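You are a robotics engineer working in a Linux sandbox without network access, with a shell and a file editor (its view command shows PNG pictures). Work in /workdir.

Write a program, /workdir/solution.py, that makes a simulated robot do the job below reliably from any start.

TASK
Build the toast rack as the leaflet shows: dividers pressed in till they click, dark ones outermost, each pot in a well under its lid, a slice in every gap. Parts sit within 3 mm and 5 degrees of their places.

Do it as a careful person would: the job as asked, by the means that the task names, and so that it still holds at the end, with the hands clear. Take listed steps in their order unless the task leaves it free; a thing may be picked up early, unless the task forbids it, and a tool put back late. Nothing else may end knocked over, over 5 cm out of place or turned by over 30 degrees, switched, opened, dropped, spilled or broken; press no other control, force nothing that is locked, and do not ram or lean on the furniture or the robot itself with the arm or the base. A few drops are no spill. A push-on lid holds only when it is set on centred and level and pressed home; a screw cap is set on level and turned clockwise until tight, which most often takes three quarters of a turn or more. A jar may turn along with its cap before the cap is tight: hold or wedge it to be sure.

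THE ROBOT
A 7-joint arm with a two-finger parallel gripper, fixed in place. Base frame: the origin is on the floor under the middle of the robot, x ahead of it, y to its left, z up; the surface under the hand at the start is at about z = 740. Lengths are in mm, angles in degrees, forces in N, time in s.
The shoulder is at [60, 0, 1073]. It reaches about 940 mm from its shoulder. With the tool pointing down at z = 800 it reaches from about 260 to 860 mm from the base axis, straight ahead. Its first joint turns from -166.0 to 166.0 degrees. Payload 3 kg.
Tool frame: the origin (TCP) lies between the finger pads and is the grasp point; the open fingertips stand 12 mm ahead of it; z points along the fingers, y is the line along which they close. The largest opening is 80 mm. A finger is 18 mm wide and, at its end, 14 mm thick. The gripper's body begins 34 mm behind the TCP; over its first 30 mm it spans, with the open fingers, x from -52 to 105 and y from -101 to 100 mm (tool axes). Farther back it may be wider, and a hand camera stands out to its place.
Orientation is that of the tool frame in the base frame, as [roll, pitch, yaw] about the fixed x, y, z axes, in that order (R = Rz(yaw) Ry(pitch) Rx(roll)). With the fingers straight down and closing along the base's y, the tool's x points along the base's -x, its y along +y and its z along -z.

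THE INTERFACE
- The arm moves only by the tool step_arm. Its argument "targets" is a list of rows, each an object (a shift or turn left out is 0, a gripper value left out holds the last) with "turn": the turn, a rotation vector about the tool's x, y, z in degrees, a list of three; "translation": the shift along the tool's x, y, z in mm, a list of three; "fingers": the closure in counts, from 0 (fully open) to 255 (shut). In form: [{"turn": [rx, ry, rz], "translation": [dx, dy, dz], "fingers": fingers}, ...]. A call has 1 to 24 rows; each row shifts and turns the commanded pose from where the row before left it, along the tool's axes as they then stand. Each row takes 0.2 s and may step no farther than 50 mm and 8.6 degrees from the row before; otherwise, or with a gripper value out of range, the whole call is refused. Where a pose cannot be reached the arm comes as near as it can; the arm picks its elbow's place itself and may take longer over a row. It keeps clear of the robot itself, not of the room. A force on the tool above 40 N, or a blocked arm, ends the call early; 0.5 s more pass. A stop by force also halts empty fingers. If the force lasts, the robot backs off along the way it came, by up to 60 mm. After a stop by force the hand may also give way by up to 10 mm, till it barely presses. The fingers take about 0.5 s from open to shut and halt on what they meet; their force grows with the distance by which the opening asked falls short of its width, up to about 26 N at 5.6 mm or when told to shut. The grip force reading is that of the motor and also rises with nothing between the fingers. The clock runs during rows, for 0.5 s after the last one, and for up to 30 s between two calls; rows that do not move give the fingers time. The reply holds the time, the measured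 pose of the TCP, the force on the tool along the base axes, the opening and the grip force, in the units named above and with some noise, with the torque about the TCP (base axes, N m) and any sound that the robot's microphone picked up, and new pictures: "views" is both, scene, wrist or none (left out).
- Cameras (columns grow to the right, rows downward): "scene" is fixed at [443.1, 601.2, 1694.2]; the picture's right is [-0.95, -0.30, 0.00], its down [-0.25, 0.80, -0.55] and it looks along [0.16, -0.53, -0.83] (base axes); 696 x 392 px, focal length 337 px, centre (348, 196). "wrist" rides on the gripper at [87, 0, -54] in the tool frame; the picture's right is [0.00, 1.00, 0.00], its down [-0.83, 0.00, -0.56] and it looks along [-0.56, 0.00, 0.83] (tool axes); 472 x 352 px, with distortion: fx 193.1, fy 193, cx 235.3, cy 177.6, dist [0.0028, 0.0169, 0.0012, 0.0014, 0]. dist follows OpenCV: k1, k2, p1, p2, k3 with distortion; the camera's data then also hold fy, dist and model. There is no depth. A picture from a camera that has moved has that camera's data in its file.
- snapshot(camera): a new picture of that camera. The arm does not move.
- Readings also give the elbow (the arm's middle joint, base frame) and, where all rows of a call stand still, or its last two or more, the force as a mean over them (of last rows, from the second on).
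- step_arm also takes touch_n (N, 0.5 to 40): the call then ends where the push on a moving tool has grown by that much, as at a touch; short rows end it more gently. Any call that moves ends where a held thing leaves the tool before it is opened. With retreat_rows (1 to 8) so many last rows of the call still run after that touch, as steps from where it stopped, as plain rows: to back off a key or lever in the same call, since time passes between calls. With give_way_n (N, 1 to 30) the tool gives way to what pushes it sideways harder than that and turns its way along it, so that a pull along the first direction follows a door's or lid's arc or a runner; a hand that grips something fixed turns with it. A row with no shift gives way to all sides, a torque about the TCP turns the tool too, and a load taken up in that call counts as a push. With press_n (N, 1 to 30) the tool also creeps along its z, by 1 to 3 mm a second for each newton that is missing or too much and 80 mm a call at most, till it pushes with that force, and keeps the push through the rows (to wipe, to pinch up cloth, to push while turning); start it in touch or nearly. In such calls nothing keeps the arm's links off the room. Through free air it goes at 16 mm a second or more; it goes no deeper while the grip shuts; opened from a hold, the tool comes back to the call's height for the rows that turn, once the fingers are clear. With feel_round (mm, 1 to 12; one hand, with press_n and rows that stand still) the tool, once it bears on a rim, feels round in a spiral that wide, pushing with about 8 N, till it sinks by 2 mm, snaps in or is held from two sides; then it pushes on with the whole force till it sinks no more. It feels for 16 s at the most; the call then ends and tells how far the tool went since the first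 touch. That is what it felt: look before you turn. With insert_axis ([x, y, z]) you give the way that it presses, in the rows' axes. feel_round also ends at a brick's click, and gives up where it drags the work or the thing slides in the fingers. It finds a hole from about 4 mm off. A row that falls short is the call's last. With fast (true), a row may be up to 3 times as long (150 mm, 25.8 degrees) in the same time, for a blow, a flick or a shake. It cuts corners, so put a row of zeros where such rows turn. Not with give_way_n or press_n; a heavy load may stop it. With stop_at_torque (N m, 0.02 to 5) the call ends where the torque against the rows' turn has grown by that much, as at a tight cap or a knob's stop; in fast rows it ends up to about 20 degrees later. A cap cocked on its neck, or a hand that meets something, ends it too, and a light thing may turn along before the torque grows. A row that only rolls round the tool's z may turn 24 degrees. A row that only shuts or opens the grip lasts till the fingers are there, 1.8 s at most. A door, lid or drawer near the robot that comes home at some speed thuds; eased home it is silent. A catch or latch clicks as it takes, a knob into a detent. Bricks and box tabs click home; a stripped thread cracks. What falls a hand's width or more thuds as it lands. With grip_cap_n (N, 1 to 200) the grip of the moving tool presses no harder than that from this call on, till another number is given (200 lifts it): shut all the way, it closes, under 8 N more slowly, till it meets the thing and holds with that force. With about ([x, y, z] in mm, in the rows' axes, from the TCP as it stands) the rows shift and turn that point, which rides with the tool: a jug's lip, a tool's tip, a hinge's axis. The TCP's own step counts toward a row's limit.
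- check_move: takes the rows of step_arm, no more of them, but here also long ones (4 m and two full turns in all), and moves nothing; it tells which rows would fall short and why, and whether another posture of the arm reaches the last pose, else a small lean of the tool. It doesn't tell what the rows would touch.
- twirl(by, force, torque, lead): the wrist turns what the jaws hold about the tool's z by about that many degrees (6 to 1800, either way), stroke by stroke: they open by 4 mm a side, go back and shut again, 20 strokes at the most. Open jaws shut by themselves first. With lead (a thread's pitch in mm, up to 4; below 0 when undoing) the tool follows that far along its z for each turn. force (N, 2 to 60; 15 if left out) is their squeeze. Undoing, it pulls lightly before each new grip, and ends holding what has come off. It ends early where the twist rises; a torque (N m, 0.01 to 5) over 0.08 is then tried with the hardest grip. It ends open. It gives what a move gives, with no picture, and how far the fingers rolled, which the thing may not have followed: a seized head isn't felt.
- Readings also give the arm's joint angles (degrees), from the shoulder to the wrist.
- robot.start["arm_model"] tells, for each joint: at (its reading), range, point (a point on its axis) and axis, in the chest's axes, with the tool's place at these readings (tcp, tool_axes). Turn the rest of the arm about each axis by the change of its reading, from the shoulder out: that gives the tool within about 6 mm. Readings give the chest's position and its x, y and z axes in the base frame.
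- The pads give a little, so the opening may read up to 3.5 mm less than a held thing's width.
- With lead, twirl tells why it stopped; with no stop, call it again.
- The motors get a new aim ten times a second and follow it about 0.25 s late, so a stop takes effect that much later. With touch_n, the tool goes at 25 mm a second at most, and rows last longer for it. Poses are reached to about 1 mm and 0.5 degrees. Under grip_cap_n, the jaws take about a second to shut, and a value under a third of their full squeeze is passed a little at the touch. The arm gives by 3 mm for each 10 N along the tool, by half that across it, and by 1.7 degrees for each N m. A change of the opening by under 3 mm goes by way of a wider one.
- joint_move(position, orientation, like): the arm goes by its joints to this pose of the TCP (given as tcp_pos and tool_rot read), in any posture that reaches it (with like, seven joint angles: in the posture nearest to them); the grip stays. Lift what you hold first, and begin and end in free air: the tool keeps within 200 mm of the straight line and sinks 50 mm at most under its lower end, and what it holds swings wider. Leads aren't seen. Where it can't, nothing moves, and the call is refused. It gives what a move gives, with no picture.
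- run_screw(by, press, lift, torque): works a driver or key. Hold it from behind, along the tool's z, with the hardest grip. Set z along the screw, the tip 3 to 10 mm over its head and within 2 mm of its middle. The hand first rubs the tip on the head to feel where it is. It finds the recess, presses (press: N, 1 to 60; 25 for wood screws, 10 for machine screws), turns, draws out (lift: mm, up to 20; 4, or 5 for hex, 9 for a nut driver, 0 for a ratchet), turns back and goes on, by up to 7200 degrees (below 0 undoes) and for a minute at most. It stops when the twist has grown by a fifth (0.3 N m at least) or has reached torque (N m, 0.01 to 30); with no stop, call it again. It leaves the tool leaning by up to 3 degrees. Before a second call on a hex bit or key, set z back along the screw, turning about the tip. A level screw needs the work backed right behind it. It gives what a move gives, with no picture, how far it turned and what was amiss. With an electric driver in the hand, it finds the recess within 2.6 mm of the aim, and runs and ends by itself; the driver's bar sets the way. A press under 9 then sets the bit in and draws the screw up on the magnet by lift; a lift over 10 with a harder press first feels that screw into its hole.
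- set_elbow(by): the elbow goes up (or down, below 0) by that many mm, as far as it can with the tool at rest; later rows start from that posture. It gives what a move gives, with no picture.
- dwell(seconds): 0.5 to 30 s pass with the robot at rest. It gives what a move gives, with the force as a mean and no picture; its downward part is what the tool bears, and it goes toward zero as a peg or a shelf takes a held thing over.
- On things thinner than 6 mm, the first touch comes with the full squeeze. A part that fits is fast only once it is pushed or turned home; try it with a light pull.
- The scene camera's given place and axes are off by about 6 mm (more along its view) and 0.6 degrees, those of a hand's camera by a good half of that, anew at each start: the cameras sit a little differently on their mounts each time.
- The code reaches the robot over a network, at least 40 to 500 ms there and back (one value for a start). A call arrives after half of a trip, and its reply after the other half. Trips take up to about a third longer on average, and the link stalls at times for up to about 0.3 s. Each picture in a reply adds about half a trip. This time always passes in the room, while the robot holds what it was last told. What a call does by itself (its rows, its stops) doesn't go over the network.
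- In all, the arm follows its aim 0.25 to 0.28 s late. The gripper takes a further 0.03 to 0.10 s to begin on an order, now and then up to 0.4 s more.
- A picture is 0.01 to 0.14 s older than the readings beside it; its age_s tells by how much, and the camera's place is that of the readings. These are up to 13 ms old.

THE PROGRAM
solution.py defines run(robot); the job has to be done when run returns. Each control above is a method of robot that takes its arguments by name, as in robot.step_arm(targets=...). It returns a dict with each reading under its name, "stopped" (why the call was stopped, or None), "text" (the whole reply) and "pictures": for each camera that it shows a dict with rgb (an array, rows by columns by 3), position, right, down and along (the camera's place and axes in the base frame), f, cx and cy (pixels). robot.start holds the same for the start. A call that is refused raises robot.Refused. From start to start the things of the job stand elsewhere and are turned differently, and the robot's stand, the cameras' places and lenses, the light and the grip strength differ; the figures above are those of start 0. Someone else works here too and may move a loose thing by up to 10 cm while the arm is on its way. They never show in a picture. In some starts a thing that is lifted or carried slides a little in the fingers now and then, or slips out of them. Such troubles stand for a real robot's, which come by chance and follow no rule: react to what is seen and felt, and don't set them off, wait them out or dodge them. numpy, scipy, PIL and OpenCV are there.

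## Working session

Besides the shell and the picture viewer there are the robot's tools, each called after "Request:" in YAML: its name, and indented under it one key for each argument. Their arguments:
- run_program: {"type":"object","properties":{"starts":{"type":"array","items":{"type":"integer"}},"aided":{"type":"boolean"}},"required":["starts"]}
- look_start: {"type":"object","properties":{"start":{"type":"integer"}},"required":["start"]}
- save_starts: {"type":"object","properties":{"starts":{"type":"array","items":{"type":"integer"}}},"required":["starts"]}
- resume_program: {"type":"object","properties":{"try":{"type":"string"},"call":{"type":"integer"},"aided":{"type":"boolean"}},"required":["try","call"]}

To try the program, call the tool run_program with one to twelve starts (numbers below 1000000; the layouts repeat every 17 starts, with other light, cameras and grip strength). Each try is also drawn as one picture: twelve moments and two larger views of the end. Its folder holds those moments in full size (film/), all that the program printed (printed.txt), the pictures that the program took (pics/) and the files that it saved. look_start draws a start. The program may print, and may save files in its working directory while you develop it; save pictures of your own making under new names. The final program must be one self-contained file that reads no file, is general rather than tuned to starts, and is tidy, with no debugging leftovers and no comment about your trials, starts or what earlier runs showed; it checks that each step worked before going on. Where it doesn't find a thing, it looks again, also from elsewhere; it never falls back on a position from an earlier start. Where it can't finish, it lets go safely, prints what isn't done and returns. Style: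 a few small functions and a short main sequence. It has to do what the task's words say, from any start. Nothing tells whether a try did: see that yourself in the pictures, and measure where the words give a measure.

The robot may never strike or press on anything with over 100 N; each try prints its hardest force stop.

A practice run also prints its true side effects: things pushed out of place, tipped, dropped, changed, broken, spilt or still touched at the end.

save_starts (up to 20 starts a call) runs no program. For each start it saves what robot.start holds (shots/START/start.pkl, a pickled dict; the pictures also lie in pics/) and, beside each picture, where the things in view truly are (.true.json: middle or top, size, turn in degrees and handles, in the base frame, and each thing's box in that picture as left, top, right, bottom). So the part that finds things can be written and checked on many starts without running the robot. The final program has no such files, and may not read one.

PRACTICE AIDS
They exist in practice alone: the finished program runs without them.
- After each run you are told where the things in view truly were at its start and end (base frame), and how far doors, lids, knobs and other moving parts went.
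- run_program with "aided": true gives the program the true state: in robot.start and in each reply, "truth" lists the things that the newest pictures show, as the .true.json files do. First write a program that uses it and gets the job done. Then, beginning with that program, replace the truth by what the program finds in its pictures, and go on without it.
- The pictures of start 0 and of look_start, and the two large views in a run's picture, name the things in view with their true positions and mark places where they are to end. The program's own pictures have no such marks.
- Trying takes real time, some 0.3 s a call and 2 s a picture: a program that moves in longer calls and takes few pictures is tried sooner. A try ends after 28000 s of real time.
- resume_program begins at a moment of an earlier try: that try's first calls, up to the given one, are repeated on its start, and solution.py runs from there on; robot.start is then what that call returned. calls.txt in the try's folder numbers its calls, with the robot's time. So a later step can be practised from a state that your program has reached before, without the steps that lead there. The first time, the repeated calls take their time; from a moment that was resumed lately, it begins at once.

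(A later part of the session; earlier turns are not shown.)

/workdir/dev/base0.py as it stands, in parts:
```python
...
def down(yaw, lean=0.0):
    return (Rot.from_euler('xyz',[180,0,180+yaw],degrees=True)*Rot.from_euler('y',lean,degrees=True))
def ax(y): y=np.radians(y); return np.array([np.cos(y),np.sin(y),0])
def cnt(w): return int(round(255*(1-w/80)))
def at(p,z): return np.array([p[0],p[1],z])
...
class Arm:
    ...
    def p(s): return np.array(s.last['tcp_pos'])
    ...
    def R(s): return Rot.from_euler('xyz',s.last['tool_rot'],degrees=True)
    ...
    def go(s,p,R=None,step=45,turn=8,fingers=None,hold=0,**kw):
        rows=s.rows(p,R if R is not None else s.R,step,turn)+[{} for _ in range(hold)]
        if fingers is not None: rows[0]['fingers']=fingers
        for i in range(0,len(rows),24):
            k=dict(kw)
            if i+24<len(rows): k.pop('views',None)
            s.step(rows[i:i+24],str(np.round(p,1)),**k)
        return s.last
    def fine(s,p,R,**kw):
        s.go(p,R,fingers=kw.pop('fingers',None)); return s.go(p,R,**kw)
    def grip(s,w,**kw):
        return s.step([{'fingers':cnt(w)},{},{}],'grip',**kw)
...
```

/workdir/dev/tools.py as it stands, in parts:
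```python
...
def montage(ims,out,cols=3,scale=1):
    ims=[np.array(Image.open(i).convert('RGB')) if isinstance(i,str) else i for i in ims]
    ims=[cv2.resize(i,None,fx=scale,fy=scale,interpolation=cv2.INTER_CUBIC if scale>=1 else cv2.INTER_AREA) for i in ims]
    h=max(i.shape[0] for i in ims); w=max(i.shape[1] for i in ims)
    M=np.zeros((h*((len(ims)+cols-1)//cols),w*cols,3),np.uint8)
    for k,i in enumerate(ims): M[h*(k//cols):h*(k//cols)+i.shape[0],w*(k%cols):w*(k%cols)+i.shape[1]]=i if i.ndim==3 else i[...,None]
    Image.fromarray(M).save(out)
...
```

```bash
cd /workdir; grep -v 'divider \[715' runs/004_start0/printed.txt | sed 's/None \[\]//; s/stopped in row.*asked.*/TOUCH/' | grep -v '920' | sed -n '1,/= toast/p' | sed 's/ T \[[^]]*\]//' | cut -c1-330
```

```text
===== (0, 0)
[715 248 850] 3.5 [714.6, 248.6, 850.1] [179.9, 0.1, 179.9] F [0.2, -0.2, 0.2] w 21.8 0.1 
[715 248 814] 4.9 [713.6, 246.7, 815.3] [180.0, 0.0, 179.9] F [0.3, 0.9, 1.0] w 21.8 0.0 
[715 248 814] 5.7 [715.2, 248.5, 814.5] [180.0, 0.0, 179.9] F [0.3, -0.1, 0.0] w 21.8 0.0 
[715 248 814] 6.5 [714.3, 248.1, 813.5] [180.0, 0.1, -179.5] F [-1.0, 0.5, -0.4] w 22.1 0.1 
[715 248 814] 7.4 [714.5, 248.1, 814.7] [180.0, 0.0, 179.9] F [0.4, -0.1, 0.2] w 21.8 0.0 
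[715 248 814] 8.2 [714.6, 247.3, 813.6] [180.0, 0.0, 180.0] F [0.5, 0.2, -0.1] w 21.8 0.0 
grip 9.7 [714.5, 247.4, 813.6] [179.9, 0.0, 180.0] F [-0.05, -0.04, 0.21] w 11.6 26.2 
[611.8  44.7 838. ] 14.4 [612.6, 43.8, 837.5] [-179.9, 0.1, 175.0] F [-0.7, -0.4, -0.8] w 11.6 26.1 
[611.8  44.7 831. ] 15.3 [611.2, 44.5, 831.3] [-179.8, 0.0, 175.0] F [0.1, -0.3, -0.2] w 11.6 26.0 
[611.8  44.7 831. ] 16.1 [611.3, 44.8, 831.0] [179.7, -0.2, 175.0] F [0.5, -0.6, 0.1] w 11.6 26.3 
feel 18.7 [611.3, 44.7, 815.8] [180.0, -0.1, 175.0] F [-1.46, -0.03, 4.17] w 11.6 26.4 stopped in row 3: it sank and bears again, or is held from two sides; the commanded pose is now the measured one ['the tool went since the first touch: [-0.1, 0.3, -0.8]', 'heard: snap', 'stopped in row 3: it sank and bears again, or is held f
relax 20.5 [611.3, 44.7, 815.8] [180.0, -0.1, 175.0] F [0.16, 0.33, 0.16] w 11.6 25.4 
grip 21.9 [611.3, 44.7, 815.8] [180.0, -0.1, 175.0] F [-0.21, 0.03, 0.13] w 21.7 0.1 
    rack divider [612.0, 45.0, 791.0] -95.0 0 [754.0, 828.0]
    marble base [606.0, -27.0, 753.0] -95.0 0 [740.0, 766.0]
===== (2, 0)
[715 320 850] 27.0 [715.3, 320.6, 850.5] [180.0, -0.1, 179.9] F [0.0, 0.0, -0.2] w 21.7 0.0 
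[715 320 814] 28.4 [716.2, 318.7, 813.7] [180.0, -0.1, 179.9] F [0.8, -0.4, 0.4] w 21.7 0.0 
[715 320 814] 29.2 [714.1, 320.4, 813.5] [-180.0, -0.1, -179.5] F [-0.4, -0.6, 0.8] w 21.7 0.1 
grip 31.4 [714.3, 319.5, 813.9] [-180.0, -0.1, -179.5] F [-0.05, -0.11, 0.06] w 11.5 26.4 
[610.4   8.9 838. ] 36.4 [610.6, 9.7, 838.3] [-180.0, 0.1, 174.8] F [0.2, -0.4, -0.2] w 11.5 25.6 
[610.4   8.9 831. ] 37.2 [610.2, 9.8, 830.2] [180.0, 0.0, 175.3] F [-1.6, 0.6, -0.4] w 11.5 25.7 
[610.4   8.9 831. ] 38.0 [610.0, 8.6, 831.5] [180.0, 0.0, 174.8] F [0.3, -0.6, 0.3] w 11.5 26.0 
feel 55.5 [606.4, 10.2, 821.6] [-179.8, 0.1, 175.0] F [-1.39, 0.32, 7.45] w 11.5 25.9 None ['the tool went since the first touch: [-4.9, 1.3, -5.3]']
relax 57.3 [607.3, 10.1, 821.7] [-179.8, 0.3, 175.0] F [-6.58, -2.89, 11.02] w 11.6 26.4 
grip 59.3 [607.4, 10.1, 821.9] [-179.8, 0.3, 175.1] F [-0.41, 0.03, 0.21] w 21.6 0.1 
    rack divider [610.0, 9.0, 799.0] -95.0 11 [754.0, 843.0]
    rack divider [612.0, 45.0, 791.0] -95.0 0 [754.0, 828.0]
    marble base [606.0, -27.0, 753.0] -95.0 0 [740.0, 766.0]
===== (0, 2)
[715 392 850] 64.1 [714.1, 394.0, 849.5] [179.9, 0.0, -179.6] F [0.1, 0.0, 0.0] w 21.6 0.2 
[715 392 814] 65.3 [715.5, 390.1, 815.0] [179.9, 0.0, 179.8] F [0.8, 0.4, 0.5] w 21.5 0.0 
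[715 392 814] 66.2 [715.5, 391.1, 813.5] [179.9, 0.0, -179.7] F [-0.2, 0.1, 0.1] w 21.5 0.1 
grip 67.6 [715.5, 391.2, 813.7] [179.9, 0.0, -179.7] F [0.06, -0.04, 0.02] w 11.4 26.2 
[606.5 -25.  838. ] 74.7 [605.5, -24.6, 837.9] [-179.8, 0.3, 174.7] F [-1.2, 0.1, -0.2] w 11.4 25.6 
[606.5 -25.  831. ] 75.5 [605.9, -25.5, 831.3] [-180.0, -0.2, 175.1] F [-0.1, 1.1, -0.5] w 11.4 26.1 
[606.5 -25.  831. ] 76.3 [605.8, -25.1, 830.8] [-180.0, -0.2, 175.1] F [-0.3, -0.2, -0.2] w 11.4 26.2 
feel 81.3 [606.5, -27.0, 815.9] [-180.0, 0.0, 175.2] F [-1.46, -0.18, 6.65] w 11.4 26.1 stopped in row 3: it sank and bears again, or is held from two sides; the commanded pose is now the measured one ['the tool went since the first touch: [0.5, -1.9, -11.8]', 'heard: snap', 'stopped in row 3: it sank and bears again, or is held
relax 83.1 [606.5, -27.0, 815.9] [-180.0, 0.0, 175.2] F [0.54, -0.04, 0.1] w 11.4 26.2 
grip 84.5 [606.5, -27.0, 815.9] [-180.0, 0.0, 175.2] F [-0.15, -0.02, 0.22] w 21.6 0.0 
    rack divider [606.0, -27.0, 791.0] -95.0 0 [754.0, 828.0]
    rack divider [611.0, 15.0, 799.0] -95.0 15 [754.0, 844.0]
    rack divider [612.0, 45.0, 791.0] -95.0 0 [754.0, 828.0]
    marble base [606.0, -27.0, 753.0] -95.0 0 [740.0, 766.0]
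===== (-2, -2)
[715 428 850] 89.8 [715.9, 427.8, 850.2] [180.0, 0.1, -179.9] F [0.0, -0.5, -0.3] w 21.6 0.1 
[715 428 814] 91.2 [713.7, 428.3, 815.4] [180.0, 0.1, -179.9] F [0.0, -0.2, 0.3] w 21.6 0.0 
[715 428 814] 92.2 [715.6, 427.7, 813.2] [179.9, 0.1, -179.9] F [0.4, 0.7, 0.0] w 21.6 0.0 
grip 93.6 [715.6, 427.7, 813.2] [179.9, 0.2, -179.9] F [-0.15, 0.04, -0.11] w 11.6 26.0 
[601.5 -64.9 838. ] 99.6 [601.4, -65.2, 839.0] [179.9, 0.1, 174.8] F [-0.3, 0.2, -0.1] w 11.6 25.9 
[601.5 -64.9 831. ] 100.4 [602.3, -63.6, 829.6] [179.9, 0.0, 174.9] F [-0.2, 0.2, -0.2] w 11.6 25.9 
[601.5 -64.9 831. ] 101.2 [600.8, -64.0, 831.6] [179.9, 0.0, 175.4] F [-0.1, -0.1, -0.6] w 11.6 26.1 
feel 118.7 [602.3, -58.4, 821.5] [-179.5, 0.2, 175.2] F [1.33, -0.84, 7.15] w 12.1 25.4 None ['the tool went since the first touch: [0.5, 5.4, -5.2]']
relax 120.5 [602.1, -58.7, 821.6] [-179.4, 0.2, 175.2] F [1.67, -5.79, 5.45] w 12.0 25.9 
grip 122.7 [602.3, -60.3, 821.8] [-179.1, 0.2, 175.1] F [0.11, -0.36, 0.17] w 21.7 0.1 
    rack divider [599.0, -62.0, 799.0] -95.0 12 [754.0, 844.0]
    rack divider [606.0, -27.0, 791.0] -95.0 0 [754.0, 828.0]
    rack divider [611.0, 15.0, 799.0] -95.0 15 [754.0, 844.0]
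    rack divider [612.0, 45.0, 791.0] -95.0 0 [754.0, 828.0]
    marble base [606.0, -27.0, 753.0] -95.0 0 [740.0, 766.0]
===== (3, 1)
[715 356 850] 127.8 [717.8, 357.5, 849.0] [179.8, 0.2, 179.9] F [0.3, 1.0, -1.0] w 21.7 0.0 
[715 356 814] 129.0 [714.1, 356.3, 813.8] [179.8, 0.2, 179.9] F [0.1, 0.2, 0.4] w 21.7 0.0 
[715 356 814] 129.8 [715.7, 355.4, 813.3] [179.9, -0.2, -179.6] F [0.7, 0.0, -0.2] w 21.7 0.1 
grip 131.2 [715.7, 355.8, 813.6] [179.9, -0.2, -179.7] F [0.15, -0.1, 0.24] w 11.5 26.0 
[619.1  81.6 838. ] 136.1 [620.4, 80.4, 841.4] [-179.8, 0.1, 174.7] F [-0.6, 0.3, 0.0] w 11.5 26.3 
[619.1  81.6 831. ] 137.0 [618.2, 83.1, 829.6] [179.8, -0.2, 175.2] F [-0.6, 0.7, 0.3] w 11.5 25.9 
[619.1  81.6 831. ] 137.9 [619.8, 81.2, 830.3] [-179.8, -0.1, 175.2] F [-0.5, 1.2, -1.5] w 11.5 25.9 
feel 155.3 [611.9, 82.2, 820.7] [-179.9, 0.3, 175.0] F [-1.22, -0.24, 7.25] w 11.6 26.0 None ['the tool went since the first touch: [-7.6, 1.0, -6.7]']
relax 157.1 [611.8, 82.1, 820.7] [-179.8, 0.3, 175.0] F [-1.35, -1.79, 7.86] w 11.5 26.1 
grip 159.0 [611.7, 81.9, 820.8] [-179.8, 0.3, 175.0] F [-0.02, 0.02, 0.09] w 21.8 0.1 
    end divider [616.0, 81.0, 799.0] -95.0 12 [754.0, 844.0]
    rack divider [599.0, -62.0, 799.0] -95.0 12 [754.0, 844.0]
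    rack divider [606.0, -27.0, 791.0] -95.0 0 [754.0, 828.0]
    rack divider [611.0, 15.0, 799.0] -95.0 15 [754.0, 844.0]
    rack divider [612.0, 45.0, 791.0] -95.0 0 [754.0, 828.0]
    marble base [606.0, -27.0, 753.0] -95.0 0 [740.0, 766.0]
===== pot
[693 502 900] 163.3 [691.4, 500.2, 898.7] [179.9, 0.0, -149.8] F [1.0, -0.2, 0.4] w 79.8 0.1 
[693 502 820] 164.4 [691.8, 501.2, 820.5] [179.9, 0.2, -149.9] F [-0.1, -0.1, 0.4] w 79.8 0.0 
[693 502 820] 165.3 [691.6, 501.1, 820.2] [179.9, 0.1, -149.9] F [0.5, 0.1, 0.1] w 79.8 0.1 
[693 502 780] 166.4 [690.5, 499.9, 799.3] [-180.0, 0.3, -150.0] F [-0.1, 0.1, 0.6] w 79.8 0.0 None ['out of reach, approached as far as the arm can: row 1 (row 1: the arm is stretched; short by 20.0 mm and 0.0 degrees)']
[693 502 780] 167.2 [690.9, 499.5, 797.1] [-180.0, 0.4, -149.9] F [-0.2, 0.0, 0.0] w 79.8 0.0 None ['out of reach, approached as far as the arm can: row 1 (row 1: the arm is stretched; short by 16.0 mm and 0.0 degrees)']
grip 168.9 [690.0, 499.8, 796.9] [180.0, 0.4, -150.0] F [-0.04, -0.2, 0.59] w 46.8 26.3 
[693 502 900] 170.3 [691.9, 502.8, 900.3] [-179.9, 0.3, -149.9] F [0.0, 0.4, 0.4] w 46.8 25.8 
    honey pot [694.0, 504.0, 868.0] -178.0 0 [844.0, 892.0]
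    honey pot lid [571.0, 420.0, 764.0] -107.0 0 [750.0, 778.0]
[619.2 123.4 900. ] 174.3 [617.4, 122.0, 899.4] [-179.7, 0.3, 84.9] F [0.4, -0.5, -0.2] w 46.8 26.1 
[619.2 123.4 815. ] 175.3 [619.0, 124.6, 817.6] [179.8, -0.1, 84.8] F [0.3, 2.2, 1.0] w 46.8 26.9 
[619.2 123.4 815. ] 176.1 [619.0, 125.5, 817.2] [179.9, -0.3, 85.3] F [-1.8, 4.8, 9.1] w 46.8 26.3 
[619.2 123.4 810. ] 177.0 [620.8, 127.0, 813.6] [179.9, -0.4, 84.9] F [-2.6, 10.3, 13.7] w 47.2 26.5 
[619.2 123.4 810. ] 177.8 [619.7, 127.0, 812.7] [-180.0, -0.3, 85.0] F [-3.0, 16.2, 20.6] w 47.2 25.9 
[619.2 123.4 785. ] 178.8 [619.7, 127.0, 812.0] [-179.6, -0.4, 84.9] F [-2.2, 1.5, -0.8] w 47.2 26.1 TOUCH
    honey pot [619.0, 124.0, 782.0] 57.0 7 [754.0, 810.0]
    honey pot lid [571.0, 420.0, 764.0] -107.0 0 [750.0, 778.0]
feel 196.2 [617.7, 128.2, 807.2] [-179.8, -0.2, 88.9] F [-0.81, -2.54, 7.29] w 46.9 26.0 None ['the tool went since the first touch: [-2.8, 1.5, -0.8]']
    honey pot [618.0, 126.0, 777.0] 62.0 3 [751.0, 803.0]
    honey pot lid [571.0, 420.0, 764.0] -107.0 0 [750.0, 778.0]
grip 198.5 [617.8, 127.9, 807.3] [-179.8, -0.3, 88.9] F [-0.07, -0.02, 0.02] w 70.1 0.1 
[617.8 127.9 900. ] 199.7 [614.9, 131.5, 895.5] [-179.8, -0.2, 88.9] F [0.9, 0.5, 0.1] w 70.1 0.1 
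    honey pot [618.0, 125.0, 776.0] 62.0 0 [752.0, 800.0]
    honey pot lid [571.0, 420.0, 764.0] -107.0 0 [750.0, 778.0]
===== lid
[571 420 900] 202.8 [571.1, 420.1, 899.6] [-179.7, -0.1, -179.6] F [0.0, -0.7, 0.4] w 39.9 0.1 
[571 420 800] 204.0 [571.2, 422.7, 800.1] [179.6, 0.0, 179.7] F [0.2, -1.0, -0.6] w 39.9 0.1 
[571 420 800] 204.8 [570.9, 419.8, 801.3] [-179.9, 0.2, -179.8] F [-0.4, 0.2, -0.2] w 39.9 0.1 
[571 420 778] 205.8 [570.6, 420.1, 777.3] [179.8, -0.2, 179.7] F [0.1, -1.0, 0.1] w 39.9 0.0 
[571 420 778] 206.6 [571.9, 420.1, 778.0] [-179.7, 0.1, -179.6] F [-1.0, 0.0, -0.5] w 39.9 0.1 
grip 208.1 [571.6, 419.9, 777.9] [-179.8, 0.1, -179.8] F [-0.16, 0.01, -0.06] w 14.7 26.2 
[571 420 900] 209.3 [571.3, 418.8, 900.0] [-179.8, 0.0, -179.8] F [0.1, 0.0, -1.0] w 14.7 25.7 
    honey pot [618.0, 125.0, 776.0] 62.0 0 [752.0, 800.0]
    honey pot lid [571.0, 419.0, 886.0] -107.0 0 [872.0, 900.0]
[619.2 123.4 900. ] 212.4 [618.2, 122.8, 899.7] [179.8, -0.1, 85.1] F [-0.7, -0.3, -0.4] w 14.7 26.1 
[619.2 123.4 840. ] 213.4 [620.4, 124.3, 840.4] [180.0, 0.1, 84.7] F [-0.4, -0.9, 0.4] w 14.7 26.0 
[619.2 123.4 840. ] 214.2 [619.5, 123.2, 840.2] [-179.9, 0.1, 85.2] F [0.2, -0.3, -0.3] w 14.7 26.3 
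[619.2 123.4 800. ] 216.2 [619.0, 123.5, 820.8] [180.0, 0.1, 85.2] F [0.4, -0.7, 0.4] w 14.7 25.6 TOUCH
    honey pot [618.0, 124.0, 776.0] 62.0 0 [752.0, 800.0]
    honey pot lid [619.0, 124.0, 807.0] 158.0 0 [793.0, 821.0]
feel 233.4 [621.5, 124.3, 819.9] [-179.6, -0.1, 86.3] F [-0.91, -0.2, 7.54] w 14.8 26.1 None ['the tool went since the first touch: [2.3, 0.9, -0.9]']
    honey pot [620.0, 124.0, 776.0] 66.0 1 [752.0, 801.0]
    honey pot lid [621.0, 125.0, 807.0] 164.0 1 [793.0, 822.0]
grip 235.3 [621.4, 124.1, 819.9] [-179.6, -0.1, 86.3] F [0.02, -0.01, -0.13] w 40.1 0.2 
[621.4 124.1 960. ] 236.7 [621.1, 122.0, 955.4] [-179.6, -0.1, 85.3] F [0.1, -0.2, -0.7] w 40.1 0.0 
    honey pot [620.0, 124.0, 776.0] 66.0 0 [752.0, 800.0]
    honey pot lid [621.0, 125.0, 807.0] 164.0 0 [793.0, 821.0]
===== toast
```

```bash
cd /workdir; grep -v 'divider \[715' runs/004_start0/printed.txt | sed 's/None \[\]//; s/stopped in row.*asked.*/TOUCH/' | sed -n '/= toast/,$p' | head -10| sed 's/ T \[[^]]*\]//' | cut -c1-200;  cat dev/base0.py - > solution.py <<'E'
def run(robot):
    a=Arm(robot)
    B=np.array([606,-27,766.]); u=ax(85); v=ax(-5)
    y=248
    a.go([715,y,920],down(0),fingers=cnt(22))
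    a.go([715,y,850],down(0))
    a.fine([715,y,814],down(0))
    a.grip(0)
    tip=a.R.inv().apply(np.array([715,a.p[1],752])-a.p); tip[1]=0
    a.go([715,y,920],down(0),step=20)
    a.go(at(B,920),down(-5))
    a.go(at(B,850),down(-5))
    def q(rows,**k):
        a.last=robot.step_arm(targets=rows,**k)
    def tp(): 
        d=a.p+a.R.apply(tip)-B
        return np.array([d@v,d@u,d[2]])
    def mv(d,hold=0,**k):
        q([{'translation':a.R.inv().apply(d[0]*v+d[1]*u+[0,0,d[2]]).tolist()}]+[{}]*hold,**k)
    for d in [(0,0,0),(.3,0,0),(.3,0,0),(-.3,0,0),(-.3,0,0),(0,.3,0),(0,.3,0),(0,-.3,0),(0,-.3,0),(1,0,0),(-1,0,0),(0,1,0),(0,-1,0),(0,2,0),(0,-2,0),(0,3,0),(0,-3,0),(0,0,-2),(0,0,2),(0,0,-4),(0,0,4),(0,0,-8),(0,0,8),(0,0,-8)]:
        t=tp(); mv(d); print('X',d,(tp()-t-d).round(2),a.last['tool_rot'])
    for i in range(2):
        for sg in (1,-1):
            t=tp(); q([{'translation':[0,0,-sg]}]*8); print('X 8x1',(tp()-t-[0,0,8*sg]).round(2),a.last['tool_rot'])
    for r in (.1,-.1,.3,-.3,1,-1):
        t=tp(); q([{'turn':[0,0,r]}]); print('X turn',r,(tp()-t).round(2),a.last['tool_rot'])
    def reach(g):
        for i in range(8):
            e=np.array(g)-tp()
            if np.abs(e[:2]).max()<.15 and abs(e[2])<.5: break
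            mv(e)
        return i
    for g in [(0,0),(0,.5),(0,1),(0,1.5),(0,-.5),(0,-1),(0,-1.5),(.5,0),(1,0),(1.5,0),(-.5,0),(-1,0),(-1.5,0)]:
        n=reach([*g,1.5]); out=[tp().round(1)]
        for k in range(3):
            mv((0,0,-1.5),hold=3)
            f=np.array(a.last['mean force'])
            if f[2]>3: break
        print('Y',g,n,out,tp().round(1),np.round([f@v,f@u,f[2]],1),a.last['wrist_torque'],a.last.get('heard'))
        mv((0,0,1.5*(k+1)+1))
E
```

```text
===== toast
[ 625 -288  980] 239.6 [625.5, -287.5, 981.6] [179.7, 0.1, 166.2] F [-0.4, 0.3, -0.4] w 22.9 0.2 
[ 625 -288  880] 241.0 [626.1, -287.4, 879.8] [-179.7, 0.3, 166.0] F [0.1, -0.6, -0.7] w 22.9 0.1 
[ 625 -288  880] 241.8 [625.3, -287.3, 880.9] [179.9, 0.1, 166.0] F [-0.7, -0.1, 0.4] w 22.9 0.0 
[ 625 -288  847] 242.7 [623.7, -289.9, 847.0] [-179.8, -0.3, 166.0] F [0.3, -0.5, 1.0] w 22.9 0.1 
[ 625 -288  847] 243.5 [625.2, -287.9, 846.5] [179.9, 0.1, 166.0] F [-0.7, 0.8, -0.5] w 22.9 0.1 
grip 245.2 [625.1, -288.0, 846.6] [179.9, 0.1, 166.0] F [-0.06, 0.28, 0.22] w 16.0 9.9 
[ 625 -288  980] 247.3 [624.1, -286.0, 981.0] [179.9, 0.0, 166.0] F [-0.4, 0.0, -1.3] w 16.0 9.8 
    toast slice [624.0, -286.0, 939.0] -14.0 90 [886.0, 991.0]
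    toast slice [616.0, -321.0, 804.0] -14.0 90 [752.0, 857.0]
```

Request:
run_program:
  starts: [0]
  aided: true

```text
start 0: the program ran to its end; ended at 191 s after 191 calls; force stops 0; side effects: tr divider4 is still touched; picture: runs/005_start0/film.png
truly, at the start (base frame, mm): marble base middle [606.0, -27.0, 753.0], turned -95.0 degrees; jam pot middle [799.0, 283.0, 764.0], turned -14.0 degrees; jam pot lid middle [724.0, 80.0, 754.0], turned -84.0 degrees; honey pot middle [693.0, 502.0, 764.0], turned -178.0 degrees; honey pot lid middle [571.0, 420.0, 764.0], turned -107.0 degrees; toast slice middle [625.0, -288.0, 804.0], turned -14.0 degrees; toast slice middle [616.0, -322.0, 804.0], turned -14.0 degrees; toast slice middle [607.0, -357.0, 804.0], turned -14.0 degrees; toast slice middle [598.0, -392.0, 804.0], turned -14.0 degrees; toast slice middle [589.0, -427.0, 804.0], turned -14.0 degrees; toast slice middle [580.0, -462.0, 804.0], turned -14.0 degrees; end divider middle [715.0, 356.0, 789.0], turned -90.0 degrees; rack divider middle [715.0, 428.0, 789.0], turned -90.0 degrees; rack divider middle [715.0, 392.0, 789.0], turned -90.0 degrees; rack divider middle [715.0, 320.0, 789.0], turned -90.0 degrees; rack divider middle [715.0, 248.0, 789.0], turned -90.0 degrees
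truly, at the end (base frame, mm): marble base middle [606.0, -27.0, 753.0], turned -95.0 degrees; jam pot middle [799.0, 283.0, 764.0], turned -14.0 degrees; jam pot lid middle [724.0, 80.0, 754.0], turned -84.0 degrees; honey pot middle [693.0, 502.0, 764.0], turned -178.0 degrees; honey pot lid middle [571.0, 420.0, 764.0], turned -107.0 degrees; toast slice middle [616.0, -322.0, 804.0], turned -14.0 degrees; toast slice middle [607.0, -357.0, 804.0], turned -14.0 degrees; toast slice middle [598.0, -392.0, 804.0], turned -14.0 degrees; toast slice middle [589.0, -427.0, 804.0], turned -14.0 degrees; toast slice middle [580.0, -462.0, 804.0], turned -14.0 degrees; end divider middle [715.0, 356.0, 789.0], turned -90.0 degrees; rack divider middle [715.0, 428.0, 789.0], turned -90.0 degrees; rack divider middle [715.0, 392.0, 789.0], turned -90.0 degrees; rack divider middle [715.0, 320.0, 789.0], turned -90.0 degrees; rack divider middle [605.0, -27.0, 806.0], turned -95.0 degrees; rack divider middle [715.0, 212.0, 789.0], turned -90.0 degrees
79.9, 0.0, 174.8]
X (-1, 0, 0) [ 0.24 -0.47 -0.1 ] [-179.9, 0.0, 174.8]
X (0, 1, 0) [-0.39 -0.03  1.1 ] [-179.9, 0.0, 174.8]
X (0, -1, 0) [ 0.62 -0.35  0.  ] [-179.9, 0.0, 174.8]
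X (0, 2, 0) [-0.86 -0.17 -0.4 ] [-179.9, 0.0, 174.8]
X (0, -2, 0) [-0.12 -0.12  0.  ] [-179.9, 0.0, 174.8]
X (0, 3, 0) [0.44 1.15 0.  ] [-179.9, 0.0, 174.8]
X (0, -3, 0) [-0.26  0.27 -0.3 ] [-179.9, 0.0, 174.8]
X (0, 0, -2) [0.38 0.23 0.3 ] [-179.9, 0.0, 174.8]
X (0, 0, 2) [-1.16 -0.5  -0.7 ] [-179.9, 0.0, 174.8]
X (0, 0, -4) [0.4  0.03 1.  ] [-179.9, 0.0, 174.8]
X (0, 0, 4) [ 0.9   0.08 -0.4 ] [-179.9, 0.0, 174.8]
X (0, 0, -8) [ 0.18 -0.89  0.4 ] [-179.9, 0.0, 174.8]
X (0, 0, 8) [-0.11  0.09  0.  ] [-179.9, 0.0, 174.8]
X (0, 0, -8) [0.18 0.22 0.3 ] [-179.9, 0.0, 174.8]
X 8x1 [-0.58  0.85 -0.8 ] [-179.9, 0.0, 174.8]
X 8x1 [ 0.49 -1.06  0.6 ] [-179.9, 0.0, 174.8]
X 8x1 [0.07 0.31 0.  ] [-179.9, 0.0, 174.8]
X 8x1 [-0.46  0.66 -0.7 ] [-179.9, 0.0, 174.8]
X turn 0.1 [-0.1  -0.01  0.1 ] [-179.9, 0.0, 174.8]
X turn -0.1 [0. 0. 0.] [-179.9, 0.0, 174.8]
X turn 0.3 [0. 0. 0.] [-179.9, 0.0, 174.8]
X turn -0.3 [-0.3  -1.13 -0.2 ] [-179.9, 0.0, 174.8]
X turn 1 [-0.08 -0.2   1.1 ] [-179.9, 0.0, 173.8]
X turn -1 [ 0.   -0.01 -0.2 ] [-179.9, 0.0, 174.8]
Y (0, 0) 7 [array([0.1, 0.6, 1.9])] [-0.1  0.2 -3.5] [ 0.2 -0.9  0.2] [-0.04, 0.01, 0.03] None
Y (0, 0.5) 7 [array([1.1, 0. , 2.1])] [ 0.9  0.  -2.7] [-0.5 -0.   0.2] [-0.02, 0.06, -0.01] None
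Y (0, 1) 7 [array([0.5, 1.4, 0.8])] [ 0.6  1.1 -2.7] [-0.6 -2.6  2.3] [-0.16, 0.1, 0.02] None
Y (0, 1.5) 7 [array([0.1, 1.4, 1.1])] [ 0.7  1.1 -2.2] [ 0.1 -1.6  1.1] [-0.09, 0.04, 0.03] None
Y (0, -0.5) 7 [array([ 0.3, -0.6,  1.6])] [ 0.8 -0.3 -3.1] [0.3 0.8 0.4] [0.02, -0.02, 0.02] None
Y (0, -1) 7 [array([0.9, 0. , 1.5])] [-0.2 -0.3 -2.9] [-0.1  0.2 -0.5] [0.03, 0.0, 0.05] None
Y (0, -1.5) 7 [array([-0.4, -0.5,  2.1])] [-0.  -0.8 -2.2] [0.2 1.5 0.7] [0.03, -0.04, 0.03] None
Y (0.5, 0) 7 [array([ 0.3, -0.3,  1.4])] [ 0.4 -0.2 -2.9] [ 0.2  0.3 -0.1] [0.0, -0.03, 0.04] None
Y (1, 0) 7 [array([0.6, 0.1, 1.9])] [ 0.7 -0.2 -3.2] [-0.  -0.4 -0.4] [0.01, -0.01, 0.08] None
Y (1.5, 0) 7 [array([ 1.8, -0.4,  1.5])] [ 0.9 -0.4 -2.3] [-1.2 -0.1  1.2] [0.02, -0.01, 0.03] None
Y (-0.5, 0) 1 [array([-0.4, -0. ,  1.5])] [-0.1  0.1 -3.1] [ 0.2 -0.5 -0.3] [-0.03, -0.01, 0.0] None
Y (-1, 0) 7 [array([-1.6,  0.7,  1.7])] [-0.7  0.9 -1.9] [ 1.3 -1.   3.5] [-0.06, 0.01, 0.02] None
Y (-1.5, 0) 7 [array([-1.2,  0. ,  1.6])] [-1.  -0.1 -1.3] [2.2 0.5 1.2] [-0.03, -0.1, 0.02] None
```

```bash
cd /workdir; grep '^X' runs/005_start0/printed.txt | head -11; cd dev; python3 -c "
from tools import *
f=sorted(glob.glob('../runs/004_start0/pics/*wrist.png'));print(len(f))
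montage([f[i] for i in (6,8,9,10,13,14,15,17,18,21,22,25)],'../pics/b.png',4,1)
"
```

```text
X (0, 0, 0) [-0.41 -0.03 -0.3 ] [-179.9, 0.0, 174.8]
X (0.3, 0, 0) [-0.3  0.   0. ] [-179.9, 0.0, 174.8]
X (0.3, 0, 0) [ 0.57  0.38 -0.1 ] [-179.9, 0.0, 174.8]
X (-0.3, 0, 0) [ 0.41 -0.09  0.  ] [-179.9, 0.0, 174.8]
X (-0.3, 0, 0) [-1.16  0.67 -0.2 ] [-179.9, 0.0, 174.8]
X (0, 0.3, 0) [ 0.01 -0.4  -0.1 ] [-179.9, 0.0, 174.8]
X (0, 0.3, 0) [-0.19  0.69  0.  ] [-179.9, 0.0, 174.8]
X (0, -0.3, 0) [ 0.38 -0.57  0.1 ] [-179.9, 0.0, 174.8]
X (0, -0.3, 0) [-0.11  0.39 -0.1 ] [-179.9, 0.0, 174.8]
X (1, 0, 0) [-0.13  0.38 -0.3 ] [-179.9, 0.0, 174.8]
X (-1, 0, 0) [ 0.24 -0.47 -0.1 ] [-179.9, 0.0, 174.8]
36
```

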